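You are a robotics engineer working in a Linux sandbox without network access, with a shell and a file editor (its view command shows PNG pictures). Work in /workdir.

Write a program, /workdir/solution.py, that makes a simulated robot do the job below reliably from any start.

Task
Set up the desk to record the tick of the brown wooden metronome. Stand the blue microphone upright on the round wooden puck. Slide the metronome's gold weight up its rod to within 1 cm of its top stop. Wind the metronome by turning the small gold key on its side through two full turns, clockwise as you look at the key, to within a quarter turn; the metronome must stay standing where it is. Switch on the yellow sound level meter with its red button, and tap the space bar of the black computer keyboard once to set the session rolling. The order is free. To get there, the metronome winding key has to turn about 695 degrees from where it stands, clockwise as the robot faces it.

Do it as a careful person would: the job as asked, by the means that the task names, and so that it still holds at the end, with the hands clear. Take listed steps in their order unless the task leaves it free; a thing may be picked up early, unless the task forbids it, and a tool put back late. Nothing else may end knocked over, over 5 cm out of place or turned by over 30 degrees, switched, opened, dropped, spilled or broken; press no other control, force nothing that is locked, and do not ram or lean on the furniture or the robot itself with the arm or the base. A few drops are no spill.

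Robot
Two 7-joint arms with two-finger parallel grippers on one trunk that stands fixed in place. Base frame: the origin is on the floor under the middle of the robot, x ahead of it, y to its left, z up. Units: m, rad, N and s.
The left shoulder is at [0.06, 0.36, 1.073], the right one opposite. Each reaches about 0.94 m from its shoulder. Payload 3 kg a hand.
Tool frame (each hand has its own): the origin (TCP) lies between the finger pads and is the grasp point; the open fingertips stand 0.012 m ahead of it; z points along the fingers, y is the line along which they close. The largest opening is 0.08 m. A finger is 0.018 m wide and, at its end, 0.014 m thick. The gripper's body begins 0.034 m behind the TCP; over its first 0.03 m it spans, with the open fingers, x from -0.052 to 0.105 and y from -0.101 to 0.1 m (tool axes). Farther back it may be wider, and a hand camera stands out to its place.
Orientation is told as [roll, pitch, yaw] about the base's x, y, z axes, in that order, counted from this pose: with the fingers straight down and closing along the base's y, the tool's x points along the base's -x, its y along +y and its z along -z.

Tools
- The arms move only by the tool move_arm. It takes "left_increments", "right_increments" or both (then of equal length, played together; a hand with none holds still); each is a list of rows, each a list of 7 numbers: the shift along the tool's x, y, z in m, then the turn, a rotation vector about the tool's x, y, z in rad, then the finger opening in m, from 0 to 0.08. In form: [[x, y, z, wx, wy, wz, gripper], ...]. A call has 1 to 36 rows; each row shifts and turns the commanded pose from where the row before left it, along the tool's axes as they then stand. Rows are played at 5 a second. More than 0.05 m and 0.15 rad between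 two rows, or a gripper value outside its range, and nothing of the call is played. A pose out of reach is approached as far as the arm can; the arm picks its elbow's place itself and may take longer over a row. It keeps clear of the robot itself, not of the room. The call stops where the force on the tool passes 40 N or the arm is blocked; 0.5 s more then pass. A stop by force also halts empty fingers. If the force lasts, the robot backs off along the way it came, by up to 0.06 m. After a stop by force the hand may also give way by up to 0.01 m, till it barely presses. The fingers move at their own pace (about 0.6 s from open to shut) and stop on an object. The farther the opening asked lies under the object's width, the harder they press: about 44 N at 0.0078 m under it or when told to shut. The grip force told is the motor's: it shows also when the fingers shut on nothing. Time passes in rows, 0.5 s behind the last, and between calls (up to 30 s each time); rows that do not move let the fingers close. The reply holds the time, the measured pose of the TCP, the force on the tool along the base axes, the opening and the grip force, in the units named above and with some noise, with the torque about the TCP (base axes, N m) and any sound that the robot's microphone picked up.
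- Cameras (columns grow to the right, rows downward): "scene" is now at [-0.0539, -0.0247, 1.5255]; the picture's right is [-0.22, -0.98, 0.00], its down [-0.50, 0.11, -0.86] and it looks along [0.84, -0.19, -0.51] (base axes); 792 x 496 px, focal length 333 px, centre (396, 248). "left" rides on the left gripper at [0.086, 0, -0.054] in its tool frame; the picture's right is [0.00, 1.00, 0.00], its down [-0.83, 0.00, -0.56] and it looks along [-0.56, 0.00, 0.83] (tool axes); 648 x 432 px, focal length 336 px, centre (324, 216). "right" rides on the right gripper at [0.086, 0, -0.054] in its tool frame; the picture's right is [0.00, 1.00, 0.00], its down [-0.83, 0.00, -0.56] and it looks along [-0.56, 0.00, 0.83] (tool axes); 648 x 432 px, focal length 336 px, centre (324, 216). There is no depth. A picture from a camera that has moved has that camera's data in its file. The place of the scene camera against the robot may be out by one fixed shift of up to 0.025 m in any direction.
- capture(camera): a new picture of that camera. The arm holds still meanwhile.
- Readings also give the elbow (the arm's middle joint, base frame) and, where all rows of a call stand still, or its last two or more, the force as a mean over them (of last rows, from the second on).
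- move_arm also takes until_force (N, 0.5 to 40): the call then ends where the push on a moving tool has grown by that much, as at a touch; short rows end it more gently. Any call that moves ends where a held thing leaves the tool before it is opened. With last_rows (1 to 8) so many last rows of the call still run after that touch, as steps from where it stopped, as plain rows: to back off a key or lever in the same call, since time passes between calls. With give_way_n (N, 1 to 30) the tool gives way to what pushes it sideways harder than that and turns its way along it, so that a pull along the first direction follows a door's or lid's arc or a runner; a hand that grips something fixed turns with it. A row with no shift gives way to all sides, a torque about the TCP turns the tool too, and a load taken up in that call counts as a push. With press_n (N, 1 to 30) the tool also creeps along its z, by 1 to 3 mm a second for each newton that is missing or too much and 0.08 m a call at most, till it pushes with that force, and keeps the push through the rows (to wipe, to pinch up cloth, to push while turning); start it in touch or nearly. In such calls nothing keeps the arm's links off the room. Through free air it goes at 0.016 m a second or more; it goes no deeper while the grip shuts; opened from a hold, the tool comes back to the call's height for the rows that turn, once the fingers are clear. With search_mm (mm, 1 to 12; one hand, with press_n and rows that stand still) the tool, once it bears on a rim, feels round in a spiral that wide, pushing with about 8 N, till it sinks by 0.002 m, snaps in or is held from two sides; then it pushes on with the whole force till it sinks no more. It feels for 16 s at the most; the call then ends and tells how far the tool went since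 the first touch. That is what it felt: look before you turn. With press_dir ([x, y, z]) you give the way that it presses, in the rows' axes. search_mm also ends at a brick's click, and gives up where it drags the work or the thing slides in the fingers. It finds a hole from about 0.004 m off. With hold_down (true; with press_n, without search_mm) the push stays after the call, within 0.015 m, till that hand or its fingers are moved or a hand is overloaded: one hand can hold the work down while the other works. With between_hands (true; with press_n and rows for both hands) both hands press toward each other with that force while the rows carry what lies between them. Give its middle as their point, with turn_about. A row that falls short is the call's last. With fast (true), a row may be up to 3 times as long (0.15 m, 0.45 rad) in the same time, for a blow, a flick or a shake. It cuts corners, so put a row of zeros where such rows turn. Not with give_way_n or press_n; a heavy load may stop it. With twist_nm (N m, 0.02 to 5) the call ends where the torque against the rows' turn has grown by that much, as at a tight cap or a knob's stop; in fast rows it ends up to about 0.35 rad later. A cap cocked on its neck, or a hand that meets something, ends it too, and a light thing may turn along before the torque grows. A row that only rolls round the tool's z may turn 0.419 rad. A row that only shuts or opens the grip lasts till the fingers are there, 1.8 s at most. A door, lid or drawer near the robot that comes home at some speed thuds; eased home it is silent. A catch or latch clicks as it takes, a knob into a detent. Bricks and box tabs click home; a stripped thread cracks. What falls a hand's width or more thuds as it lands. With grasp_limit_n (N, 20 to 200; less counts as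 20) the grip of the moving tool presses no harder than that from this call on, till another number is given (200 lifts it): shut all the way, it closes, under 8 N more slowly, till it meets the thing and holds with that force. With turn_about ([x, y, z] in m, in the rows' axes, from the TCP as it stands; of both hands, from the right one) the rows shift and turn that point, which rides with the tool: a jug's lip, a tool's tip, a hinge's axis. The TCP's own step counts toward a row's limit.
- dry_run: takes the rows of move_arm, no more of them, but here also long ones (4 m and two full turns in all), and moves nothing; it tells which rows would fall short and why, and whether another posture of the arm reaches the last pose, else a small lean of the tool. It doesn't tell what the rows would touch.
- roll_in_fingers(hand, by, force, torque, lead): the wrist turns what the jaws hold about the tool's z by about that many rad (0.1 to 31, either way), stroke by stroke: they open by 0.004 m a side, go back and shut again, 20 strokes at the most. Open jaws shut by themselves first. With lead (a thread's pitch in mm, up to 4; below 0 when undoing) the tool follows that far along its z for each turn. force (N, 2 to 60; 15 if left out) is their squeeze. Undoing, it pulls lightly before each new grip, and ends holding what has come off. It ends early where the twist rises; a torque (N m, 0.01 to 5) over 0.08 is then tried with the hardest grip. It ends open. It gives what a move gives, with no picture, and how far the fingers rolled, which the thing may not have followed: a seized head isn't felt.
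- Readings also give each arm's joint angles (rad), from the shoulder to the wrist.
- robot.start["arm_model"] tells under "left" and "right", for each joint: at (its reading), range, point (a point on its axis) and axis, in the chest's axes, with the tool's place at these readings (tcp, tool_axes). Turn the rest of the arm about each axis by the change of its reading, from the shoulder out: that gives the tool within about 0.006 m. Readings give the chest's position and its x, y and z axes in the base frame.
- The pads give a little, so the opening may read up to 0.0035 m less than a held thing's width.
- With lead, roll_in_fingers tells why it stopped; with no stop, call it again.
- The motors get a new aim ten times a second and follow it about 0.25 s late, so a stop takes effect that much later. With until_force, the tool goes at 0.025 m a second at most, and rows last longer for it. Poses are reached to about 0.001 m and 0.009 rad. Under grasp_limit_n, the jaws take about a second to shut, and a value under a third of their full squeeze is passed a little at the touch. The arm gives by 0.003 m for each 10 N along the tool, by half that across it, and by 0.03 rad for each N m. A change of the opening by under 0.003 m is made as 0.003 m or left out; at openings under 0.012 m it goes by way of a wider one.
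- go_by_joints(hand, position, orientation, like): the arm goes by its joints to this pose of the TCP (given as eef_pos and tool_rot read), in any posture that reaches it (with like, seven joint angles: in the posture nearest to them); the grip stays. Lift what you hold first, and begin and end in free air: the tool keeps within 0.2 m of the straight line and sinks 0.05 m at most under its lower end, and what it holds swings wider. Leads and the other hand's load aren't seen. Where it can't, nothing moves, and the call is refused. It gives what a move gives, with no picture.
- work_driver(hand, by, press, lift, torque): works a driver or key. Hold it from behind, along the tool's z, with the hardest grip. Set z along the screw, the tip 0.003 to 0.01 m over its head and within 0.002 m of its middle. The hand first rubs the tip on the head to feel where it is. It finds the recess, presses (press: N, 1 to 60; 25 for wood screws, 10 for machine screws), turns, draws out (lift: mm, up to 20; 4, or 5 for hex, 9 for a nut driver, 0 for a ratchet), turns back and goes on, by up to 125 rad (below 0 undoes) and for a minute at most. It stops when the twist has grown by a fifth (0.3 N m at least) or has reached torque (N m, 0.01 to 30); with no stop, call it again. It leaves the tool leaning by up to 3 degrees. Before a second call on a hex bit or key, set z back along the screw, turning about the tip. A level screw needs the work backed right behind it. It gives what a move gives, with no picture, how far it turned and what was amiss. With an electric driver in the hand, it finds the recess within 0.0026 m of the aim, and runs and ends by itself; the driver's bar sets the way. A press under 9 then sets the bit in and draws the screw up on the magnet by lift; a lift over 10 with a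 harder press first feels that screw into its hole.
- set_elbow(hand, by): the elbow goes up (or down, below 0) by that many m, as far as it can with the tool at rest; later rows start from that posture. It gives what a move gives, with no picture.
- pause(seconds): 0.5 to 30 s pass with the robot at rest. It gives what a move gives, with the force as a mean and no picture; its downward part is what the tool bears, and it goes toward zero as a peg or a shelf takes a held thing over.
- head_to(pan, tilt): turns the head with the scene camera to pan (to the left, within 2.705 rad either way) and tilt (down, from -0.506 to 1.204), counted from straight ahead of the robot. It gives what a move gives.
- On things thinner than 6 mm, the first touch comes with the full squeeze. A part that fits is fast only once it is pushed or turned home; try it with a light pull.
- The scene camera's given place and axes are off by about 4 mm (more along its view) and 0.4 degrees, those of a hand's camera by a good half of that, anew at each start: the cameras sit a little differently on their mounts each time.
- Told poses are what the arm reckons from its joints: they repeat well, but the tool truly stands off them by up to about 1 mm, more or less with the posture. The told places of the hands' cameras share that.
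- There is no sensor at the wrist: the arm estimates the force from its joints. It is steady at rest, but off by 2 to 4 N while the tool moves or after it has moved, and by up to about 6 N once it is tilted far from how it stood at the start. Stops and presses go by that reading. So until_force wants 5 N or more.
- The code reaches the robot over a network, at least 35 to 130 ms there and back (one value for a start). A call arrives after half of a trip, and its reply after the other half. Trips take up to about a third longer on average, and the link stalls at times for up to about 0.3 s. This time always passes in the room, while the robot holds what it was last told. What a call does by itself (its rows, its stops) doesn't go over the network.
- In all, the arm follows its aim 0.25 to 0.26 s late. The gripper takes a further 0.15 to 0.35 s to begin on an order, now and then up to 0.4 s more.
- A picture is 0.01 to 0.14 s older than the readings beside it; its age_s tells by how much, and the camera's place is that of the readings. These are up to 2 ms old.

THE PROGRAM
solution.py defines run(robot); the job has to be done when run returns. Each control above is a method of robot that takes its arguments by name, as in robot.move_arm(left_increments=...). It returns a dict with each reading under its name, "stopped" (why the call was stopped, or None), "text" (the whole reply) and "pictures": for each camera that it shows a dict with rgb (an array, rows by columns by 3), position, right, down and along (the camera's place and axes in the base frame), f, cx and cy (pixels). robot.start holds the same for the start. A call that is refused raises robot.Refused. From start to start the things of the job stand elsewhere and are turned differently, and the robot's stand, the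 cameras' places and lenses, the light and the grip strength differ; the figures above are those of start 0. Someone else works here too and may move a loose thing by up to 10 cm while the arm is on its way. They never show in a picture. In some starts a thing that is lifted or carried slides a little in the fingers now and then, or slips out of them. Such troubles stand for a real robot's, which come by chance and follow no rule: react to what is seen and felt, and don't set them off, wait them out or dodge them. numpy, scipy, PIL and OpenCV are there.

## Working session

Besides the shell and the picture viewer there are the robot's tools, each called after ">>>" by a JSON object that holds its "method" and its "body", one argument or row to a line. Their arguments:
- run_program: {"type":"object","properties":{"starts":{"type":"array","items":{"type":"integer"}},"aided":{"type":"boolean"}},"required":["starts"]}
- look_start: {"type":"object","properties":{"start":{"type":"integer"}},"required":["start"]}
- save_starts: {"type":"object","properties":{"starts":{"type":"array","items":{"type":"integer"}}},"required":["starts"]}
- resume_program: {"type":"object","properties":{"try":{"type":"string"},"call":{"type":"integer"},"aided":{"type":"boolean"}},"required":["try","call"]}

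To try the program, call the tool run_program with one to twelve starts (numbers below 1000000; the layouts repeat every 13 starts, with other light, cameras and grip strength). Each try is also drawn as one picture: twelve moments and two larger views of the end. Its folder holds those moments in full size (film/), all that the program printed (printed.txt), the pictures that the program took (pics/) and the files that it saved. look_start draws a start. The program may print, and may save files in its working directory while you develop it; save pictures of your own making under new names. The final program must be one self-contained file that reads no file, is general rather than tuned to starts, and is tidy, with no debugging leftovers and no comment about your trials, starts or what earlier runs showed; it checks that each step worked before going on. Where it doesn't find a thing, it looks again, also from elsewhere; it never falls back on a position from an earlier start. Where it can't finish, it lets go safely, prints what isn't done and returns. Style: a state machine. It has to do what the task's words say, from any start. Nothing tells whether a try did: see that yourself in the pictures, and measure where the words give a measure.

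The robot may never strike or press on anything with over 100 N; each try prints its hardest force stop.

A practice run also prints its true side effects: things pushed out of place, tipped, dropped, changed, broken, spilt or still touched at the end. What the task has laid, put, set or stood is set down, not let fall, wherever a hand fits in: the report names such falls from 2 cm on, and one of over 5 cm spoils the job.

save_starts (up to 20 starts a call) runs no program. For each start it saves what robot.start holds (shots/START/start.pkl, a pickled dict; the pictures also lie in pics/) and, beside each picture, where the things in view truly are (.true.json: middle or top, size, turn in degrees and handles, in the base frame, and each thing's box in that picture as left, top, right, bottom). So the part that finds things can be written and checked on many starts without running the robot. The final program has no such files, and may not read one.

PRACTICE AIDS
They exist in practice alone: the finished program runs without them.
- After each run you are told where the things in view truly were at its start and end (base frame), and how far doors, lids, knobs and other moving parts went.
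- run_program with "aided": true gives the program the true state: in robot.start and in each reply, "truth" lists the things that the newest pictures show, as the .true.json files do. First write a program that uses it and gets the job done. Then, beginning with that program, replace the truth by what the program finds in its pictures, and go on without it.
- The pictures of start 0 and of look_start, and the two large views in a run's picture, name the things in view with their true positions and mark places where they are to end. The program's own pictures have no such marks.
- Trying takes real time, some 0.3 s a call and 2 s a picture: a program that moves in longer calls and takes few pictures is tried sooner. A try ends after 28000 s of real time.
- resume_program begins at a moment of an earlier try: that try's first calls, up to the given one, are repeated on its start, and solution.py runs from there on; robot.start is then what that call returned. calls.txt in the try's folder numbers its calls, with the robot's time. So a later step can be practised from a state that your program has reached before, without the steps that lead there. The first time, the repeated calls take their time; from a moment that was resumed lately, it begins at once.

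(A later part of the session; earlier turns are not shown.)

>>> {"method": "run_program", "body": {
  "starts": [105,106,108,109,111,113,115]
}}

```text
start 105: the program ran to its end; ended at 236 s after 123 calls; force stops 1, the hardest at 40 N; side effects: none; picture: runs/020_start105/film.png
truly, at the start (base frame, m): ribbon microphone middle [0.896, 0.307, 0.835], turned 137.0 degrees; record rest puck middle [0.898, 0.084, 0.77], turned 72.0 degrees; metronome weight middle [0.75, -0.23, 0.902], slid to 0.04 (shut 0.0, open 0.075); metronome winding key middle [0.679, -0.28, 0.79], turned to 25.0 degrees (shut 0.0, open 360.0); level meter power button middle [0.882, -0.09, 0.791], slid to -0.0 (shut 0.0, open 0.003); space bar middle [0.688, 0.18, 0.784], slid to -0.0 (shut 0.0, open 0.004); metronome rod middle [0.75, -0.23, 0.877], turned to 0.0 degrees (shut 0.0, open 22.0); metronome middle [0.75, -0.269, 0.86], turned 180.0 degrees; keypad enter key middle [0.693, -0.103, 0.784], slid to -0.0 (shut 0.0, open 0.004); keypad period key middle [0.684, -0.084, 0.784], slid to -0.0 (shut 0.0, open 0.004); keypad three key middle [0.703, -0.084, 0.784], slid to -0.0 (shut 0.0, open 0.004); keypad plus key middle [0.73, -0.103, 0.784], slid to -0.0 (shut 0.0, open 0.004); keypad zero key middle [0.684, -0.056, 0.784], slid to -0.0 (shut 0.0, open 0.004); keypad six key middle [0.721, -0.084, 0.784], slid to -0.0 (shut 0.0, open 0.004); keypad two key middle [0.703, -0.065, 0.784], slid to -0.0 (shut 0.0, open 0.004); keypad five key middle [0.722, -0.066, 0.784], slid to -0.0 (shut 0.0, open 0.004)
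truly, at the end (base frame, m): ribbon microphone middle [0.9, 0.083, 0.856], turned 123.0 degrees; record rest puck middle [0.898, 0.084, 0.77], turned 72.0 degrees; metronome weight middle [0.745, -0.227, 0.934], slid to 0.0722 (shut 0.0, open 0.075); metronome winding key middle [0.678, -0.282, 0.79], turned to 730.2 degrees (shut 0.0, open 360.0); level meter power button middle [0.882, -0.09, 0.791], slid to -0.0 (shut 0.0, open 0.003); space bar middle [0.688, 0.18, 0.784], slid to -0.0 (shut 0.0, open 0.004); metronome rod middle [0.745, -0.227, 0.877], turned to -0.0 degrees (shut 0.0, open 22.0); control key middle [0.689, 0.297, 0.784], slid to -0.0 (shut 0.0, open 0.004); system key middle [0.689, 0.274, 0.784], slid to -0.0 (shut 0.0, open 0.004); alt key middle [0.689, 0.25, 0.784], slid to -0.0 (shut 0.0, open 0.004); shift key middle [0.708, 0.288, 0.784], slid to -0.0 (shut 0.0, open 0.004); z key middle [0.707, 0.257, 0.784], slid to -0.0 (shut 0.0, open 0.004); metronome middle [0.748, -0.266, 0.86], turned -176.0 degrees; x key middle [0.707, 0.238, 0.784], slid to -0.0 (shut 0.0, open 0.004); caps key middle [0.727, 0.292, 0.784], slid to -0.0 (shut 0.0, open 0.004); a key middle [0.726, 0.266, 0.784], slid to -0.0 (shut 0.0, open 0.004)
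truly, parts that move: metronome weight slides from 0 (shut) to 75 (open) mm: 40 at the start, 40 to 72.5 on the way, 72.2 at the end; metronome winding key turns from 0 (shut) to 360 (open) degrees: 25 at the start, 25 to 730.2 on the way, 730.2 at the end; level meter power button slides from 0 (shut) to 3 (open) mm: -0 at the start, -0 to -0 on the way, -0 at the end; space bar slides from 0 (shut) to 4 (open) mm: -0 at the start, -0 to 3.1 on the way, -0 at the end; metronome rod turns from 0 (shut) to 22 (open) degrees: 0 at the start, -0.5 to 0.2 on the way, -0 at the end; keypad enter key slides from 0 (shut) to 4 (open) mm: -0 at the start, -0 to -0 on the way, -0 at the end; keypad period key slides from 0 (shut) to 4 (open) mm: -0 at the start, -0 to -0 on the way, -0 at the end; keypad three key slides from 0 (shut) to 4 (open) mm: -0 at the start, -0 to -0 on the way, -0 at the end
The desk is set up.

start 106: the program ran to its end; ended at 242 s after 124 calls; force stops 0; side effects: none; picture: runs/020_start106/film.png
truly, at the start (base frame, m): ribbon microphone middle [0.74, 0.408, 0.835], turned 83.0 degrees; record rest puck middle [0.87, 0.08, 0.77], turned -90.0 degrees; metronome weight middle [0.75, -0.23, 0.902], slid to 0.04 (shut 0.0, open 0.075); metronome winding key middle [0.679, -0.28, 0.79], turned to 25.0 degrees (shut 0.0, open 360.0); level meter power button middle [0.882, -0.09, 0.791], slid to -0.0 (shut 0.0, open 0.003); space bar middle [0.688, 0.18, 0.784], slid to -0.0 (shut 0.0, open 0.004); right alt key middle [0.687, 0.11, 0.784], slid to -0.0 (shut 0.0, open 0.004); function key middle [0.686, 0.087, 0.784], slid to -0.0 (shut 0.0, open 0.004); menu key middle [0.686, 0.064, 0.784], slid to -0.0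 (shut 0.0, open 0.004); comma key middle [0.706, 0.126, 0.784], slid to -0.0 (shut 0.0, open 0.004); m key middle [0.706, 0.145, 0.784], slid to -0.0 (shut 0.0, open 0.004); period key middle [0.705, 0.108, 0.784], slid to -0.0 (shut 0.0, open 0.004); n key middle [0.706, 0.164, 0.784], slid to -0.0 (shut 0.0, open 0.004); slash key middle [0.705, 0.089, 0.784], slid to -0.0 (shut 0.0, open 0.004); b key middle [0.706, 0.183, 0.784], slid to -0.0 (shut 0.0, open 0.004); right control key middle [0.686, 0.04, 0.784], slid to -0.0 (shut 0.0, open 0.004)
truly, at the end (base frame, m): ribbon microphone middle [0.869, 0.083, 0.856], turned 60.0 degrees; record rest puck middle [0.87, 0.08, 0.77], turned -90.0 degrees; metronome weight middle [0.755, -0.224, 0.932], slid to 0.07 (shut 0.0, open 0.075); metronome winding key middle [0.683, -0.272, 0.79], turned to 727.8 degrees (shut 0.0, open 360.0); level meter power button middle [0.882, -0.09, 0.791], slid to -0.0 (shut 0.0, open 0.003); space bar middle [0.688, 0.18, 0.784], slid to -0.0 (shut 0.0, open 0.004); metronome rod middle [0.755, -0.224, 0.877], turned to 0.1 degrees (shut 0.0, open 22.0); control key middle [0.689, 0.297, 0.784], slid to -0.0 (shut 0.0, open 0.004); system key middle [0.689, 0.274, 0.784], slid to -0.0 (shut 0.0, open 0.004); alt key middle [0.689, 0.251, 0.784], slid to -0.0 (shut 0.0, open 0.004); shift key middle [0.708, 0.288, 0.784], slid to -0.0 (shut 0.0, open 0.004); z key middle [0.707, 0.257, 0.784], slid to -0.0 (shut 0.0, open 0.004); x key middle [0.707, 0.239, 0.784], slid to -0.0 (shut 0.0, open 0.004); caps key middle [0.727, 0.292, 0.784], slid to -0.0 (shut 0.0, open 0.004); metronome middle [0.754, -0.263, 0.86], turned 178.0 degrees; a key middle [0.726, 0.266, 0.784],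 slid to -0.0 (shut 0.0, open 0.004)
truly, parts that move: metronome weight slides from 0 (shut) to 75 (open) mm: 40 at the start, 40 to 70.3 on the way, 70 at the end; metronome winding key turns from 0 (shut) to 360 (open) degrees: 25 at the start, 23.8 to 727.8 on the way, 727.8 at the end; level meter power button slides from 0 (shut) to 3 (open) mm: -0 at the start, -0 to -0 on the way, -0 at the end; space bar slides from 0 (shut) to 4 (open) mm: -0 at the start, -0 to -0 on the way, -0 at the end; right alt key slides from 0 (shut) to 4 (open) mm: -0 at the start, -0 to -0 on the way, -0 at the end; function key slides from 0 (shut) to 4 (open) mm: -0 at the start, -0 to -0 on the way, -0 at the end; menu key slides from 0 (shut) to 4 (open) mm: -0 at the start, -0 to -0 on the way, -0 at the end; comma key slides from 0 (shut) to 4 (open) mm: -0 at the start, -0 to -0 on the way, -0 at the end
The desk is set up.

start 108: the program ran to its end; ended at 234 s after 122 calls; force stops 0; side effects: none; picture: runs/020_start108/film.png
truly, at the start (base frame, m): ribbon microphone middle [0.793, 0.218, 0.835], turned -168.0 degrees; record rest puck middle [0.77, 0.08, 0.77], turned -90.0 degrees; metronome weight middle [0.65, -0.23, 0.902], slid to 0.04 (shut 0.0, open 0.075); metronome winding key middle [0.579, -0.28, 0.79], turned to 25.0 degrees (shut 0.0, open 360.0); level meter power button middle [0.782, -0.09, 0.791], slid to -0.0 (shut 0.0, open 0.003); space bar middle [0.588, 0.18, 0.784], slid to -0.0 (shut 0.0, open 0.004); metronome rod middle [0.65, -0.23, 0.877], turned to 0.0 degrees (shut 0.0, open 22.0); metronome middle [0.65, -0.269, 0.86], turned 180.0 degrees; w key middle [0.645, 0.252, 0.784], slid to -0.0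 (shut 0.0, open 0.004); q key middle [0.645, 0.271, 0.784], slid to -0.0 (shut 0.0, open 0.004); two key middle [0.664, 0.261, 0.784], slid to -0.0 (shut 0.0, open 0.004); three key middle [0.663, 0.242, 0.784], slid to -0.0 (shut 0.0, open 0.004); e key middle [0.645, 0.233, 0.784], slid to -0.0 (shut 0.0, open 0.004); s key middle [0.626, 0.248, 0.784], slid to -0.0 (shut 0.0, open 0.004); a key middle [0.626, 0.266, 0.784], slid to -0.0 (shut 0.0, open 0.004); one key middle [0.664, 0.28, 0.784], slid to -0.0 (shut 0.0, open 0.004)
truly, at the end (base frame, m): ribbon microphone middle [0.772, 0.08, 0.856], turned -178.0 degrees; record rest puck middle [0.77, 0.08, 0.77], turned -90.0 degrees; metronome weight middle [0.65, -0.226, 0.933], slid to 0.0713 (shut 0.0, open 0.075); metronome winding key middle [0.58, -0.278, 0.79], turned to 730.0 degrees (shut 0.0, open 360.0); level meter power button middle [0.782, -0.09, 0.791], slid to -0.0 (shut 0.0, open 0.003); space bar middle [0.588, 0.18, 0.784], slid to -0.0 (shut 0.0, open 0.004); metronome rod middle [0.65, -0.227, 0.877], turned to -0.0 degrees (shut 0.0, open 22.0); metronome middle [0.651, -0.266, 0.86], turned -179.0 degrees; control key middle [0.589, 0.297, 0.784], slid to -0.0 (shut 0.0, open 0.004); system key middle [0.589, 0.274, 0.784], slid to -0.0 (shut 0.0, open 0.004); shift key middle [0.608, 0.288, 0.784], slid to -0.0 (shut 0.0, open 0.004); alt key middle [0.589, 0.25, 0.784], slid to -0.0 (shut 0.0, open 0.004); caps key middle [0.627, 0.292, 0.784], slid to -0.0 (shut 0.0, open 0.004); z key middle [0.607, 0.257, 0.784], slid to -0.0 (shut 0.0, open 0.004); a key middle [0.626, 0.266, 0.784], slid to -0.0 (shut 0.0, open 0.004); tab key middle [0.645, 0.294, 0.784], slid to -0.0 (shut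 0.0, open 0.004)
truly, parts that move: metronome weight slides from 0 (shut) to 75 (open) mm: 40 at the start, 40 to 71.6 on the way, 71.3 at the end; metronome winding key turns from 0 (shut) to 360 (open) degrees: 25 at the start, 24.9 to 730 on the way, 730 at the end; level meter power button slides from 0 (shut) to 3 (open) mm: -0 at the start, -0 to -0 on the way, -0 at the end; space bar slides from 0 (shut) to 4 (open) mm: -0 at the start, -0 to -0 on the way, -0 at the end; metronome rod turns from 0 (shut) to 22 (open) degrees: 0 at the start, -0.5 to 0.4 on the way, -0 at the end; w key slides from 0 (shut) to 4 (open) mm: -0 at the start, -0 to -0 on the way, -0 at the end; q key slides from 0 (shut) to 4 (open) mm: -0 at the start, -0 to -0 on the way, -0 at the end; two key slides from 0 (shut) to 4 (open) mm: -0 at the start, -0 to -0 on the way, -0 at the end
The desk is set up.

start 109: the program ran to its end; ended at 237 s after 122 calls; force stops 0; side effects: none; picture: runs/020_start109/film.png
truly, at the start (base frame, m): ribbon microphone middle [0.771, 0.17, 0.835], turned -4.0 degrees; record rest puck middle [0.783, 0.032, 0.77], turned 92.0 degrees; metronome weight middle [0.65, -0.23, 0.902], slid to 0.04 (shut 0.0, open 0.075); metronome winding key middle [0.579, -0.28, 0.79], turned to 25.0 degrees (shut 0.0, open 360.0); level meter power button middle [0.782, -0.09, 0.791], slid to -0.0 (shut 0.0, open 0.003); space bar middle [0.588, 0.18, 0.784], slid to -0.0 (shut 0.0, open 0.004); metronome rod middle [0.65, -0.23, 0.877], turned to 0.0 degrees (shut 0.0, open 22.0); metronome middle [0.65, -0.269, 0.86], turned 180.0 degrees; b key middle [0.606, 0.182, 0.784], slid to -0.0 (shut 0.0, open 0.004); v key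 middle [0.607, 0.201, 0.784], slid to -0.0 (shut 0.0, open 0.004); n key middle [0.606, 0.164, 0.784], slid to -0.0 (shut 0.0, open 0.004); alt key middle [0.589, 0.25, 0.784], slid to -0.0 (shut 0.0, open 0.004); c key middle [0.607, 0.22, 0.784], slid to -0.0 (shut 0.0, open 0.004); m key middle [0.606, 0.145, 0.784], slid to -0.0 (shut 0.0, open 0.004); right alt key middle [0.587, 0.11, 0.784], slid to -0.0 (shut 0.0, open 0.004); x key middle [0.607, 0.239, 0.784], slid to -0.0 (shut 0.0, open 0.004)
truly, at the end (base frame, m): ribbon microphone middle [0.783, 0.033, 0.855], turned -13.0 degrees; record rest puck middle [0.783, 0.032, 0.77], turned 92.0 degrees; metronome weight middle [0.648, -0.227, 0.933], slid to 0.0715 (shut 0.0, open 0.075); metronome winding key middle [0.58, -0.281, 0.79], turned to 727.6 degrees (shut 0.0, open 360.0); level meter power button middle [0.782, -0.09, 0.791], slid to -0.0 (shut 0.0, open 0.003); space bar middle [0.588, 0.18, 0.784], slid to -0.0 (shut 0.0, open 0.004); metronome rod middle [0.648, -0.227, 0.877], turned to 0.1 degrees (shut 0.0, open 22.0); metronome middle [0.65, -0.266, 0.86], turned -177.0 degrees; control key middle [0.589, 0.297, 0.784], slid to -0.0 (shut 0.0, open 0.004); system key middle [0.589, 0.274, 0.784], slid to -0.0 (shut 0.0, open 0.004); shift key middle [0.608, 0.288, 0.784], slid to -0.0 (shut 0.0, open 0.004); alt key middle [0.589, 0.25, 0.784], slid to -0.0 (shut 0.0, open 0.004); caps key middle [0.627, 0.292, 0.784], slid to -0.0 (shut 0.0, open 0.004); z key middle [0.607, 0.257, 0.784], slid to -0.0 (shut 0.0, open 0.004); a key middle [0.626, 0.266, 0.784], slid to -0.0 (shut 0.0, open 0.004); tab key middle [0.645, 0.294, 0.784], slid to -0.0 (shut 0.0, open 0.004)
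truly, parts that move: metronome weight slides from 0 (shut) to 75 (open) mm: 40 at the start, 39.9 to 72.9 on the way, 71.5 at the end; metronome winding key turns from 0 (shut) to 360 (open) degrees: 25 at the start, 24.4 to 727.6 on the way, 727.6 at the end; level meter power button slides from 0 (shut) to 3 (open) mm: -0 at the start, -0 to -0 on the way, -0 at the end; space bar slides from 0 (shut) to 4 (open) mm: -0 at the start, -0 to -0 on the way, -0 at the end; metronome rod turns from 0 (shut) to 22 (open) degrees: 0 at the start, -0.2 to 0.3 on the way, 0.1 at the end; b key slides from 0 (shut) to 4 (open) mm: -0 at the start, -0 to -0 on the way, -0 at the end; v key slides from 0 (shut) to 4 (open) mm: -0 at the start, -0 to -0 on the way, -0 at the end; n key slides from 0 (shut) to 4 (open) mm: -0 at the start, -0 to -0 on the way, -0 at the end
The desk is set up.

start 111: the program ran to its end; ended at 244 s after 122 calls; force stops 0; side effects: none; picture: runs/020_start111/film.png
truly, at the start (base frame, m): ribbon microphone middle [0.79, 0.388, 0.835], turned 78.0 degrees; record rest puck middle [0.77, 0.08, 0.77], turned -90.0 degrees; metronome weight middle [0.65, -0.23, 0.902], slid to 0.04 (shut 0.0, open 0.075); metronome winding key middle [0.579, -0.28, 0.79], turned to 25.0 degrees (shut 0.0, open 360.0); level meter power button middle [0.782, -0.09, 0.791], slid to -0.0 (shut 0.0, open 0.003); space bar middle [0.588, 0.18, 0.784], slid to -0.0 (shut 0.0, open 0.004); metronome rod middle [0.65, -0.23, 0.877], turned to 0.0 degrees (shut 0.0, open 22.0); right alt key middle [0.587, 0.11, 0.784], slid to -0.0 (shut 0.0, open 0.004); m key middle [0.606, 0.145, 0.784], slid to -0.0 (shut 0.0, open 0.004);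 comma key middle [0.606, 0.126, 0.784], slid to -0.0 (shut 0.0, open 0.004); function key middle [0.586, 0.087, 0.784], slid to -0.0 (shut 0.0, open 0.004); n key middle [0.606, 0.164, 0.784], slid to -0.0 (shut 0.0, open 0.004); period key middle [0.605, 0.108, 0.784], slid to -0.0 (shut 0.0, open 0.004); b key middle [0.606, 0.182, 0.784], slid to -0.0 (shut 0.0, open 0.004); slash key middle [0.605, 0.089, 0.784], slid to -0.0 (shut 0.0, open 0.004); metronome middle [0.65, -0.269, 0.86], turned 180.0 degrees
truly, at the end (base frame, m): ribbon microphone middle [0.771, 0.082, 0.855], turned 55.0 degrees; record rest puck middle [0.77, 0.08, 0.77], turned -90.0 degrees; metronome weight middle [0.645, -0.226, 0.933], slid to 0.0712 (shut 0.0, open 0.075); metronome winding key middle [0.578, -0.281, 0.79], turned to 729.0 degrees (shut 0.0, open 360.0); level meter power button middle [0.782, -0.09, 0.791], slid to -0.0 (shut 0.0, open 0.003); space bar middle [0.588, 0.18, 0.784], slid to -0.0 (shut 0.0, open 0.004); metronome rod middle [0.645, -0.226, 0.877], turned to -0.0 degrees (shut 0.0, open 22.0); metronome middle [0.647, -0.265, 0.86], turned -176.0 degrees; control key middle [0.589, 0.297, 0.784], slid to -0.0 (shut 0.0, open 0.004); system key middle [0.589, 0.274, 0.784], slid to -0.0 (shut 0.0, open 0.004); shift key middle [0.608, 0.288, 0.784], slid to -0.0 (shut 0.0, open 0.004); alt key middle [0.589, 0.25, 0.784], slid to -0.0 (shut 0.0, open 0.004); caps key middle [0.627, 0.292, 0.784], slid to -0.0 (shut 0.0, open 0.004); z key middle [0.607, 0.257, 0.784], slid to -0.0 (shut 0.0, open 0.004); a key middle [0.626, 0.266, 0.784], slid to -0.0 (shut 0.0, open 0.004); tab key middle [0.645, 0.294, 0.784], slid to -0.0 (shut 0.0, open 0.004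)
truly, parts that move: metronome weight slides from 0 (shut) to 75 (open) mm: 40 at the start, 40 to 71.6 on the way, 71.2 at the end; metronome winding key turns from 0 (shut) to 360 (open) degrees: 25 at the start, 24.8 to 729 on the way, 729 at the end; level meter power button slides from 0 (shut) to 3 (open) mm: -0 at the start, -0 to -0 on the way, -0 at the end; space bar slides from 0 (shut) to 4 (open) mm: -0 at the start, -0 to -0 on the way, -0 at the end; metronome rod turns from 0 (shut) to 22 (open) degrees: 0 at the start, -0.8 to 0.3 on the way, -0 at the end; right alt key slides from 0 (shut) to 4 (open) mm: -0 at the start, -0 to -0 on the way, -0 at the end; m key slides from 0 (shut) to 4 (open) mm: -0 at the start, -0 to -0 on the way, -0 at the end; comma key slides from 0 (shut) to 4 (open) mm: -0 at the start, -0 to -0 on the way, -0 at the end
The desk is set up.

start 113: the program ran to its end; ended at 236 s after 122 calls; force stops 0; side effects: none; picture: runs/020_start113/film.png
truly, at the start (base frame, m): ribbon microphone middle [0.8, 0.211, 0.835], turned -93.0 degrees; record rest puck middle [0.82, 0.03, 0.77], turned -90.0 degrees; metronome weight middle [0.7, -0.28, 0.902], slid to 0.04 (shut 0.0, open 0.075); metronome winding key middle [0.629, -0.33, 0.79], turned to 25.0 degrees (shut 0.0, open 360.0); level meter power button middle [0.832, -0.14, 0.791], slid to -0.0 (shut 0.0, open 0.003); space bar middle [0.638, 0.13, 0.784], slid to -0.0 (shut 0.0, open 0.004); metronome rod middle [0.7, -0.28, 0.877], turned to 0.0 degrees (shut 0.0, open 22.0); metronome middle [0.7, -0.319, 0.86], turned 180.0 degrees; alt key middle [0.639, 0.2, 0.784], slid to -0.0 (shut 0.0, open 0.004); system key middle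 [0.639, 0.224, 0.784], slid to -0.0 (shut 0.0, open 0.004); z key middle [0.657, 0.207, 0.784], slid to -0.0 (shut 0.0, open 0.004); x key middle [0.657, 0.189, 0.784], slid to -0.0 (shut 0.0, open 0.004); control key middle [0.639, 0.247, 0.784], slid to -0.0 (shut 0.0, open 0.004); shift key middle [0.658, 0.238, 0.784], slid to -0.0 (shut 0.0, open 0.004); c key middle [0.657, 0.17, 0.784], slid to -0.0 (shut 0.0, open 0.004); s key middle [0.676, 0.198, 0.784], slid to -0.0 (shut 0.0, open 0.004)
truly, at the end (base frame, m): ribbon microphone middle [0.82, 0.031, 0.856], turned -105.0 degrees; record rest puck middle [0.82, 0.03, 0.77], turned -90.0 degrees; metronome weight middle [0.701, -0.277, 0.933], slid to 0.0712 (shut 0.0, open 0.075); metronome winding key middle [0.632, -0.33, 0.79], turned to 728.1 degrees (shut 0.0, open 360.0); level meter power button middle [0.832, -0.14, 0.791], slid to -0.0 (shut 0.0, open 0.003); space bar middle [0.638, 0.13, 0.784], slid to -0.0 (shut 0.0, open 0.004); metronome rod middle [0.701, -0.278, 0.877], turned to 0.0 degrees (shut 0.0, open 22.0); control key middle [0.639, 0.247, 0.784], slid to -0.0 (shut 0.0, open 0.004); metronome middle [0.702, -0.317, 0.86], turned -178.0 degrees; system key middle [0.639, 0.224, 0.784], slid to -0.0 (shut 0.0, open 0.004); shift key middle [0.658, 0.238, 0.784], slid to -0.0 (shut 0.0, open 0.004); caps key middle [0.677, 0.242, 0.784], slid to -0.0 (shut 0.0, open 0.004); alt key middle [0.639, 0.2, 0.784], slid to -0.0 (shut 0.0, open 0.004); z key middle [0.657, 0.207, 0.784], slid to -0.0 (shut 0.0, open 0.004); a key middle [0.676, 0.216, 0.784], slid to -0.0 (shut 0.0, open 0.004); tab key middle [0.695, 0.244, 0.784], slid to -0.0 (shut 0.0, open 0.004)
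truly, parts that move: metronome weight slides from 0 (shut) to 75 (open) mm: 40 at the start, 39.8 to 71.6 on the way, 71.2 at the end; metronome winding key turns from 0 (shut) to 360 (open) degrees: 25 at the start, 24.1 to 728.1 on the way, 728.1 at the end; level meter power button slides from 0 (shut) to 3 (open) mm: -0 at the start, -0 to -0 on the way, -0 at the end; space bar slides from 0 (shut) to 4 (open) mm: -0 at the start, -0 to -0 on the way, -0 at the end; metronome rod turns from 0 (shut) to 22 (open) degrees: 0 at the start, -0.1 to 0.5 on the way, 0 at the end; alt key slides from 0 (shut) to 4 (open) mm: -0 at the start, -0 to -0 on the way, -0 at the end; system key slides from 0 (shut) to 4 (open) mm: -0 at the start, -0 to -0 on the way, -0 at the end; z key slides from 0 (shut) to 4 (open) mm: -0 at the start, -0 to -0 on the way, -0 at the end
The desk is set up.

start 115: the program ran to its end; ended at 243 s after 122 calls; force stops 0; side effects: none; picture: runs/020_start115/film.png
truly, at the start (base frame, m): ribbon microphone middle [0.837, 0.349, 0.835], turned 13.0 degrees; record rest puck middle [0.862, 0.023, 0.77], turned 85.0 degrees; metronome weight middle [0.7, -0.28, 0.902], slid to 0.04 (shut 0.0, open 0.075); metronome winding key middle [0.629, -0.33, 0.79], turned to 25.0 degrees (shut 0.0, open 360.0); level meter power button middle [0.832, -0.14, 0.791], slid to -0.0 (shut 0.0, open 0.003); space bar middle [0.638, 0.13, 0.784], slid to -0.0 (shut 0.0, open 0.004); alt key middle [0.639, 0.201, 0.784], slid to -0.0 (shut 0.0, open 0.004); c key middle [0.657, 0.17, 0.784], slid to -0.0 (shut 0.0, open 0.004); x key middle [0.657, 0.189, 0.784], slid to -0.0 (shut 0.0, open 0.004); v key middle [0.657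, 0.151, 0.784], slid to -0.0 (shut 0.0, open 0.004); system key middle [0.639, 0.224, 0.784], slid to -0.0 (shut 0.0, open 0.004); z key middle [0.657, 0.207, 0.784], slid to -0.0 (shut 0.0, open 0.004); b key middle [0.656, 0.133, 0.784], slid to -0.0 (shut 0.0, open 0.004); d key middle [0.676, 0.179, 0.784], slid to -0.0 (shut 0.0, open 0.004); f key middle [0.675, 0.16, 0.784], slid to -0.0 (shut 0.0, open 0.004); s key middle [0.676, 0.198, 0.784], slid to -0.0 (shut 0.0, open 0.004)
truly, at the end (base frame, m): ribbon microphone middle [0.862, 0.024, 0.855], turned -9.0 degrees; record rest puck middle [0.862, 0.023, 0.77], turned 85.0 degrees; metronome weight middle [0.699, -0.277, 0.933], slid to 0.0716 (shut 0.0, open 0.075); metronome winding key middle [0.629, -0.329, 0.79], turned to 729.4 degrees (shut 0.0, open 360.0); level meter power button middle [0.832, -0.14, 0.791], slid to -0.0 (shut 0.0, open 0.003); space bar middle [0.638, 0.13, 0.784], slid to -0.0 (shut 0.0, open 0.004); metronome rod middle [0.699, -0.277, 0.877], turned to -0.0 degrees (shut 0.0, open 22.0); metronome middle [0.7, -0.316, 0.86], turned -179.0 degrees; control key middle [0.639, 0.247, 0.784], slid to -0.0 (shut 0.0, open 0.004); system key middle [0.639, 0.224, 0.784], slid to -0.0 (shut 0.0, open 0.004); shift key middle [0.658, 0.238, 0.784], slid to -0.0 (shut 0.0, open 0.004); caps key middle [0.677, 0.242, 0.784], slid to -0.0 (shut 0.0, open 0.004); alt key middle [0.639, 0.201, 0.784], slid to -0.0 (shut 0.0, open 0.004); z key middle [0.657, 0.207, 0.784], slid to -0.0 (shut 0.0, open 0.004); a key middle [0.676, 0.216, 0.784], slid to -0.0 (shut 0.0, open 0.004); tab key middle [0.695, 0.244, 0.784], slid to -0.0 (shut 0.0, open 0.004)
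truly, parts that move: metronome weight slides from 0 (shut) to 75 (open) mm: 40 at the start, 39.9 to 72 on the way, 71.6 at the end; metronome winding key turns from 0 (shut) to 360 (open) degrees: 25 at the start, 24.9 to 729.4 on the way, 729.4 at the end; level meter power button slides from 0 (shut) to 3 (open) mm: -0 at the start, -0 to -0 on the way, -0 at the end; space bar slides from 0 (shut) to 4 (open) mm: -0 at the start, -0 to -0 on the way, -0 at the end; alt key slides from 0 (shut) to 4 (open) mm: -0 at the start, -0 to -0 on the way, -0 at the end; c key slides from 0 (shut) to 4 (open) mm: -0 at the start, -0 to -0 on the way, -0 at the end; x key slides from 0 (shut) to 4 (open) mm: -0 at the start, -0 to -0 on the way, -0 at the end; v key slides from 0 (shut) to 4 (open) mm: -0 at the start, -0 to -0 on the way, -0 at the end
The desk is set up.
```

```bash
cd /workdir && tail -7 runs/020_start105/calls.txt; tail -6 runs/020_start106/calls.txt; cat > solution.py <<'E'
def run(robot):
    r=robot.start;print(r['left_eef_pos'],r['left_force'],r['left_tool_rot'],r['left_joint angles'])
    r=robot.move_arm(left_increments=[[0,0,0.022/12,0,0,0,0]]*12+[[0,0,-0.012,0,0,0,0]]*2,until_force=7,last_rows=2)
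    print(r['t'],r['left_eef_pos'],r['left_force'],r['text'].split('\n')[-4:])
E
```

```text
117 221.7 s move_arm
118 223.7 s move_arm
119 223.7 s capture
120 227.6 s move_arm
121 230.3 s move_arm
122 232.6 s move_arm
123 235.8 s move_arm
119 228.5 s move_arm
120 228.6 s capture
121 232.4 s move_arm
122 236.2 s move_arm
123 238.5 s move_arm
124 241.7 s move_arm
```

>>> {"method": "resume_program", "body": {
  "try": "020_start105",
  "call": 120
}}

```text
start 105: the program ran to its end; ended at 232 s after 1 calls; force stops 0; side effects: none; picture: runs/021_start105/film.png
truly, at the start (base frame, m): ribbon microphone middle [0.896, 0.307, 0.835], turned 137.0 degrees; record rest puck middle [0.898, 0.084, 0.77], turned 72.0 degrees; metronome weight middle [0.75, -0.23, 0.902], slid to 0.04 (shut 0.0, open 0.075); metronome winding key middle [0.679, -0.28, 0.79], turned to 25.0 degrees (shut 0.0, open 360.0); level meter power button middle [0.882, -0.09, 0.791], slid to -0.0 (shut 0.0, open 0.003); space bar middle [0.688, 0.18, 0.784], slid to -0.0 (shut 0.0, open 0.004); metronome rod middle [0.75, -0.23, 0.877], turned to 0.0 degrees (shut 0.0, open 22.0); metronome middle [0.75, -0.269, 0.86], turned 180.0 degrees; keypad enter key middle [0.693, -0.103, 0.784], slid to -0.0 (shut 0.0, open 0.004); keypad period key middle [0.684, -0.084, 0.784], slid to -0.0 (shut 0.0, open 0.004); keypad three key middle [0.703, -0.084, 0.784], slid to -0.0 (shut 0.0, open 0.004); keypad plus key middle [0.73, -0.103, 0.784], slid to -0.0 (shut 0.0, open 0.004); keypad zero key middle [0.684, -0.056, 0.784], slid to -0.0 (shut 0.0, open 0.004); keypad six key middle [0.721, -0.084, 0.784], slid to -0.0 (shut 0.0, open 0.004); keypad two key middle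 [0.703, -0.065, 0.784], slid to -0.0 (shut 0.0, open 0.004); keypad five key middle [0.722, -0.066, 0.784], slid to -0.0 (shut 0.0, open 0.004)
truly, at the end (base frame, m): ribbon microphone middle [0.9, 0.083, 0.856], turned 123.0 degrees; record rest puck middle [0.898, 0.084, 0.77], turned 72.0 degrees; metronome weight middle [0.745, -0.227, 0.934], slid to 0.0722 (shut 0.0, open 0.075); metronome winding key middle [0.678, -0.282, 0.79], turned to 730.2 degrees (shut 0.0, open 360.0); level meter power button middle [0.882, -0.09, 0.791], slid to -0.0 (shut 0.0, open 0.003); space bar middle [0.688, 0.18, 0.784], slid to -0.0 (shut 0.0, open 0.004); b key middle [0.706, 0.182, 0.784], slid to -0.0 (shut 0.0, open 0.004); n key middle [0.706, 0.164, 0.784], slid to -0.0 (shut 0.0, open 0.004); v key middle [0.707, 0.201, 0.784], slid to -0.0 (shut 0.0, open 0.004); m key middle [0.706, 0.145, 0.784], slid to -0.0 (shut 0.0, open 0.004); h key middle [0.725, 0.173, 0.784], slid to -0.0 (shut 0.0, open 0.004); g key middle [0.725, 0.191, 0.784], slid to -0.0 (shut 0.0, open 0.004); c key middle [0.707, 0.22, 0.784], slid to -0.0 (shut 0.0, open 0.004); j key middle [0.725, 0.154, 0.784], slid to -0.0 (shut 0.0, open 0.004); f key middle [0.726, 0.21, 0.784], slid to -0.0 (shut 0.0, open 0.004); comma key middle [0.706, 0.126, 0.784], slid to -0.0 (shut 0.0, open 0.004)
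truly, parts that move: metronome weight slides from 0 (shut) to 75 (open) mm: 40 at the start, 40 to 72.5 on the way, 72.2 at the end; metronome winding key turns from 0 (shut) to 360 (open) degrees: 25 at the start, 25 to 730.2 on the way, 730.2 at the end; level meter power button slides from 0 (shut) to 3 (open) mm: -0 at the start, -0 to -0 on the way, -0 at the end; space bar slides from 0 (shut) to 4 (open) mm: -0 at the start, -0 to -0 on the way, -0 at the end; metronome rod turns from 0 (shut) to 22 (open) degrees: 0 at the start, -0.5 to 0.2 on the way, -0 at the end; keypad enter key slides from 0 (shut) to 4 (open) mm: -0 at the start, -0 to -0 on the way, -0 at the end; keypad period key slides from 0 (shut) to 4 (open) mm: -0 at the start, -0 to -0 on the way, -0 at the end; keypad three key slides from 0 (shut) to 4 (open) mm: -0 at the start, -0 to -0 on the way, -0 at the end
[0.6808, 0.182, 0.8134] [-1.3, -0.4, 0.8] [0.002, -0.002, -0.015] [0.269, 0.653, 0.01, 1.831, -0.014, 0.654, 0.274]
231.5 [0.6805, 0.1819, 0.8211] [-0.5, -0.2, -1.2] ['chest position: [0.0002, -0.0001, 1.0731]', 'chest axes: [[1.0, 0.0, -0.0001], [0.0, 1.0, 0.0], [0.0001, 0.0, 1.0]]', 'head pan, tilt: [0.12, 0.644]', 'heard: click']
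```

```bash
cd /workdir/dev && ls && cat build.sh && wc -l p*.py && cat p1.py
```

```text
build.sh
cal1.py
data.py
e1.py
e2.py
e3.py
e4.py
ev.py
k2.py
kin.py
lib0.py
lookouts.py
mont.py
mounts.pkl
offc.py
p1.py
p2.py
p3.py
p4.py
p5.py
show.sh
sl.sh
slip.py
t1.py
t10.py
t11.py
t12.py
t13.py
t14.py
t15.py
t16.py
t17.py
t18.py
t19.py
t2.py
t20.py
t21.py
t22.py
t23.py
t24.py
t25.py
t26.py
t27.py
t28.py
t29.py
t3.py
t4.py
t5.py
t6.py
t7.py
t8.py
t9.py
tail.py
topple.py
u.py
#!/bin/sh
# build.sh dev|final
cd /workdir/dev
if [ "$1" = final ]; then cat p[0-9].py | grep -v 'DBG' > ../solution.py; else cat p[0-9].py tail.py > ../solution.py; fi
[ "$1" = fallback ] && echo "FALLBACK=True" >> ../solution.py
python3 -m py_compile ../solution.py && wc -l ../solution.py
  317 p1.py
   42 p2.py
  346 p3.py
  154 p4.py
  395 p5.py
 1254 total
"""Set up the desk for recording the metronome.

The right hand switches on the level meter, raises the metronome's weight and
winds its key. The left hand stands the microphone on the puck and taps the
space bar. Things are found by colour in the hand cameras' pictures and then
measured by fitting their known shapes to the edges in those pictures.
"""
import warnings
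from collections import namedtuple
from contextlib import suppress
from functools import partial

import cv2
import numpy as np
from scipy import ndimage
from scipy.optimize import least_squares, minimize
from scipy.spatial import ConvexHull
from scipy.spatial.transform import Rotation

# ------------------------------------------------------------------ geometry

X, Y, UP = np.eye(3)
DESK = 0.76
WORKSPACE = ((0.45, 1.05), (-0.7, 0.7))


def unit(v):
    return np.asarray(v, float) / np.linalg.norm(v)


def turn(axis, angle):
    return Rotation.from_rotvec(np.asarray(axis) * angle).as_matrix()


def frame(z, x):
    """Tool axes with the fingers along z and the camera on the side of x."""
    z = unit(z)
    x = unit(x - z * np.dot(x, z))
    return np.column_stack([x, np.cross(z, x), z])


def heading(angle):
    return np.array([np.cos(angle), np.sin(angle), 0.0])


def bearing(v):
    return float(np.arctan2(v[1], v[0]))


def wrap(angle, period=2 * np.pi):
    return (angle + period / 2) % period - period / 2


def span(a, b):
    """Horizontal distance between two points."""
    return float(np.hypot(a[0] - b[0], a[1] - b[1]))


def place(pose, points):
    """Points of a thing's own frame in the base frame; pose is x, y, z, yaw."""
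    return np.asarray(points) @ turn(UP, pose[3]).T + pose[:3]


def box(xs, ys, zs):
    return np.array([[x, y, z] for z in zs for y in ys for x in xs], float)


def disc(radius, z, corners=24):
    a = np.linspace(0, 2 * np.pi, corners, endpoint=False)
    return np.column_stack([radius * np.cos(a), radius * np.sin(a), np.full(corners, z)])


def border(xs, ys, z=0.0, count=10):
    """Points round a rectangle."""
    return np.vstack([box(np.linspace(*xs, count), ys, (z,)), box(xs, np.linspace(*ys, count), (z,))])


def drum(radius, low, high):
    return np.vstack([disc(radius, low), disc(radius, high)])


# -------------------------------------------------------------------- vision

# A convex piece of a thing: its corners, the colour direction in which it
# stands out from its surroundings (None: any), and the radius of its rounding.
Part = namedtuple("Part", "corners tint rounding", defaults=(None, 0.0))


class View:
    """A picture with its camera's place and axes (right, down, along)."""

    def __init__(self, picture, eye, axes, hidden=()):
        self.rgb = picture["rgb"].astype(np.float32)
        self.eye, self.axes, self.f = eye, axes, picture["f"]
        self.centre = np.array([picture["cx"], picture["cy"]]) - 0.5
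        self.size = self.rgb.shape[:2]
        self.free = ~self.cover(hidden)

    def depth(self, points):
        return np.maximum((np.asarray(points) - self.eye) @ self.axes[:, 2], 0.005)

    def project(self, points):
        across = (np.asarray(points) - self.eye) @ self.axes[:, :2]
        return self.centre + self.f * across / self.depth(points)[..., None]

    def on_plane(self, pixel, point, normal=UP):
        """Where the ray through a pixel meets a plane."""
        ray = self.axes @ np.append((pixel - self.centre) / self.f, 1.0)
        return self.eye + ray * np.dot(point - self.eye, normal) / np.dot(ray, normal)

    def sees(self, pixels):
        u, v = np.moveaxis(np.round(pixels).astype(int), -1, 0)
        inside = (u > 1) & (v > 1) & (u < self.size[1] - 2) & (v < self.size[0] - 2)
        return inside & self.free[v * inside, u * inside]

    def read(self, pixels, image=None):
        """Values of the picture, or of an image of its size, at these pixels."""
        image = self.rgb if image is None else image.astype(np.float32)
        grid = np.asarray(pixels, np.float32).reshape(-1, pixels.shape[-2], 2)
        values = cv2.remap(image, grid, None, cv2.INTER_LINEAR, borderMode=cv2.BORDER_REPLICATE)
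        return values.reshape(pixels.shape[:-1] + image.shape[2:])

    def cover(self, parts):
        """The pixels that these parts cover."""
        mask = np.zeros(self.size, np.uint8)
        for part in parts:
            pixels = np.clip(self.project(part.corners), -2000, 2000)
            cv2.fillConvexPoly(mask, cv2.convexHull(np.int32(pixels * 16)), 1, shift=4)
        return mask > 0


def blocked(eye, points, part):
    """Which points lie behind or inside a part, seen from the eye."""
    planes = ConvexHull(part.corners, qhull_options="QJ").equations
    start = planes[:, :3] @ eye + planes[:, 3] - part.rounding
    slope = (points - eye) @ planes[:, :3].T + 1e-12
    cross = -start / slope
    enter = np.where(slope < 0, cross, 0.0).max(1)
    leave = np.where(slope > 0, cross, np.inf).min(1)
    return (enter < leave) & (enter < 0.99)


class Outline:
    """Points along the visible outlines of some parts, and the edges near them."""

    def __init__(self, view, parts, reach):
        self.view = view
        picks, offset = [], 0
        for part in parts:
            picks.append(self.trace(part, [other for other in parts if other is not part], offset))
            offset += len(part.corners)
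        self.first, self.second, self.share, self.normals, self.tints = map(np.concatenate, zip(*picks))
        self.rounding = np.concatenate([np.full(len(p.corners), p.rounding) for p in parts])[self.first]
        self.found = np.zeros(len(self.first), bool)
        self.edges = np.zeros((len(self.first), 2))
        if len(self.first):
            self.search(self.pixels(parts), reach)

    def trace(self, part, others, offset):
        view = self.view
        pixels = view.project(part.corners)
        ring = cv2.convexHull(pixels.astype(np.float32), returnPoints=False)[:, 0]
        following = np.roll(ring, -1)
        sides = pixels[following] - pixels[ring]
        lengths = np.linalg.norm(sides, axis=1) + 1e-9
        ends = np.cumsum(lengths)
        stations = np.linspace(0, ends[-1], int(np.clip(ends[-1] / 3, 12, 240)), endpoint=False) + 0.1
        side = np.minimum(np.searchsorted(ends, stations), len(ring) - 1)
        share = 1 - (ends[side] - stations) / lengths[side]
        first, second = ring[side], following[side]
        points = part.corners[first] + (part.corners[second] - part.corners[first]) * share[:, None]
        normals = sides[side][:, ::-1] * [1, -1] / lengths[side, None]
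        spots = view.project(points) + normals * (part.rounding * view.f / view.depth(points))[:, None]
        keep = view.sees(spots)
        for other in others:
            if other.tint is not None and other.tint == part.tint:
                keep &= view.read((spots + 2 * normals)[None], view.cover([other]))[0] < 0.1
            else:
                keep &= ~blocked(view.eye, points, other)
        tints = np.tile(part.tint or (0.0, 0.0, 0.0), (keep.sum(), 1))
        return first[keep] + offset, second[keep] + offset, share[keep], normals[keep], tints

    def pixels(self, parts):
        corners = np.vstack([part.corners for part in parts])
        points = corners[self.first] + (corners[self.second] - corners[self.first]) * self.share[:, None]
        swell = self.rounding * self.view.f / self.view.depth(points)
        return self.view.project(points) + self.normals * swell[:, None]

    def search(self, spots, reach):
        """Find the best colour step across the outline within reach pixels."""
        steps = np.arange(-reach - 1.5, reach + 1.51, 0.5)
        grid = spots[:, None] + steps[:, None] * self.normals[:, None]
        along = (self.normals[:, ::-1] * [1, -1])[:, None]
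        profile = sum(self.view.read(grid + k * along) for k in (-1.2, 0, 1.2)) / 3
        fall = profile[:, :-4] - profile[:, 4:]
        steps = steps[2:-2]
        strength = np.where(self.tints.any(1)[:, None], np.einsum("nsc,nc->ns", fall, self.tints),
                            np.linalg.norm(fall, axis=2) / 2)
        before, here, after = strength[:, :-2], strength[:, 1:-1], strength[:, 2:]
        peaks = np.where((here >= before) & (here > after), here, 0.0)
        best = np.argmax(np.sqrt(np.maximum(peaks, 0)) * np.exp(-0.5 * (steps[1:-1] / reach) ** 2), axis=1)
        at = np.arange(len(best)), best
        self.found = peaks[at] > 4.0
        bend = np.minimum(before[at] - 2 * here[at] + after[at], -1e-6)
        shift = steps[1:-1][best] + 0.25 * np.clip((before[at] - after[at]) / bend, -1, 1)
        self.edges = spots + shift[:, None] * self.normals

    def misses(self, parts):
        """How far each outline point lies from its edge, in pixels."""
        return np.sum((self.pixels(parts) - self.edges) * self.normals, axis=1)

    def hits(self, parts):
        return self.found & (np.abs(self.misses(parts)) < 1.2)


def fit(views, shape, guess, spread, reaches=(8, 4, 2.5, 2)):
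    """Fit shape(values) to the pictures' edges, starting from a guess that is good
    to about spread. Gives the values and the share of the outline that matches."""
    guess, spread = np.asarray(guess, float), np.asarray(spread, float)
    scaled = np.zeros(len(guess))
    for reach in reaches:
        outlines = [Outline(view, shape(guess + scaled * spread), reach) for view in views]

        def errors(trial):
            parts = shape(guess + trial * spread)
            misses = np.concatenate([o.misses(parts)[o.found] for o in outlines])
            return np.concatenate([0.5 * misses / (1 + (4 * misses / reach) ** 2) ** 0.35, trial])

        scaled = least_squares(errors, scaled, max_nfev=12, ftol=1e-4).x
    values = guess + scaled * spread
    hits = np.concatenate([o.hits(shape(values)) for o in outlines])
    return values, float(hits.sum() / max(len(hits), 20))


def blobs(view, mask, least):
    """The connected patches of a mask that have at least so many pixels."""
    count, labels, stats, centres = cv2.connectedComponentsWithStats(np.uint8(mask & view.free))
    order = 1 + np.argsort(-stats[1:count, cv2.CC_STAT_AREA])
    return [(labels == k, centres[k]) for k in order[:10] if stats[k, cv2.CC_STAT_AREA] >= least]


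def convex(patch):
    """A patch with its bays and holes filled."""
    hull = cv2.convexHull(np.int32(np.argwhere(patch)[:, ::-1]))
    return cv2.fillConvexPoly(np.zeros(patch.shape, np.uint8), hull, 1) > 0


def overlap(view, patch, parts):
    """How well a patch agrees with what shows of the parts that have the first part's colour."""
    def distance(part):
        return np.linalg.norm(part.corners.mean(0) - view.eye)

    drawn = view.cover([p for p in parts if p.tint == parts[0].tint]) & view.free
    drawn &= ~view.cover([p for p in parts if p.tint != parts[0].tint and distance(p) < distance(parts[0])])
    return np.count_nonzero(drawn & patch) / max(np.count_nonzero(drawn | patch), 1)


def match(view, patch, shape, guesses, steps):
    """The values with which shape(values) covers a patch best, and how well."""
    guess = np.array(max(guesses, key=lambda g: overlap(view, patch, shape(np.array(g)))))
    if overlap(view, patch, shape(guess)) < 0.3:
        return guess, 0.0
    simplex = guess + np.vstack([np.zeros(len(steps)), np.diag(steps)])
    best = minimize(lambda values: -overlap(view, patch, shape(values)), guess, method="Nelder-Mead",
                    options={"initial_simplex": simplex, "xatol": 1e-3, "fatol": 2e-3, "maxfev": 120})
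    return best.x, -best.fun


def shade(view, image, parts):
    """The mean of an image of the picture's size over what these parts cover."""
    covered = view.cover(parts) & view.free
    return float(image[covered].sum() / max(covered.sum(), 1))


def colours(view, blur=1.0):
    """Hue in degrees, saturation (0 to 1) and value of each pixel, with the desk made grey."""
    rgb = cv2.GaussianBlur(view.rgb, (0, 0), blur)
    sample = rgb[::4, ::4][view.free[::4, ::4]]
    high, low = sample.max(1), sample.min(1)
    dull = sample[(high > 25) & (high < 190) & (low > 0.55 * high)]
    if len(dull) > 50:
        rgb = rgb / np.median(dull / dull.mean(1, keepdims=True), axis=0)
    hue, saturation, value = cv2.split(cv2.cvtColor(rgb, cv2.COLOR_RGB2HSV))
    return np.where(hue > 300, hue - 360, hue), saturation, value


def scan(view, image, level, marks, yaws):
    """Where on a level a flat pattern matches an image of the picture's size best.
    Each mark of the pattern is x, y and a weight. Gives the pose and its score."""
    cell = 0.002
    xs, ys = (np.arange(low, high, cell) for low, high in WORKSPACE)
    pixels = view.project(np.stack(np.broadcast_arrays(xs[:, None], ys, level), axis=-1))
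    flat = cv2.GaussianBlur(view.read(pixels, image) * view.sees(pixels), (0, 0), 0.8)
    best = (None, -np.inf)
    for yaw in yaws:
        cells = np.round(marks[:, :2] @ turn(UP, yaw)[:2, :2].T / cell).astype(int)
        half = np.abs(cells).max(0)
        kernel = np.zeros(2 * half + 1, np.float32)
        np.add.at(kernel, tuple((cells + half).T), marks[:, 2])
        scores = cv2.filter2D(flat, -1, kernel, borderType=cv2.BORDER_CONSTANT)
        i, j = np.unravel_index(np.argmax(scores), scores.shape)
        if scores[i, j] > best[1]:
            best = (np.array([xs[i], ys[j], level, yaw]), float(scores[i, j]))
    return best


def pattern(plus, minus):
    """Marks that score the mean over one set of points less that over another."""
    return np.vstack([np.column_stack([points[:, :2], np.full(len(points), sign / len(points))])
                      for points, sign in ((plus, 1), (minus, -1))])


def tidy(mask, close=3, drop=3):
    mask = cv2.morphologyEx(np.uint8(mask), cv2.MORPH_CLOSE, np.ones((close, close), np.uint8))
    return cv2.morphologyEx(mask, cv2.MORPH_OPEN, np.ones((drop, drop), np.uint8)) > 0
```

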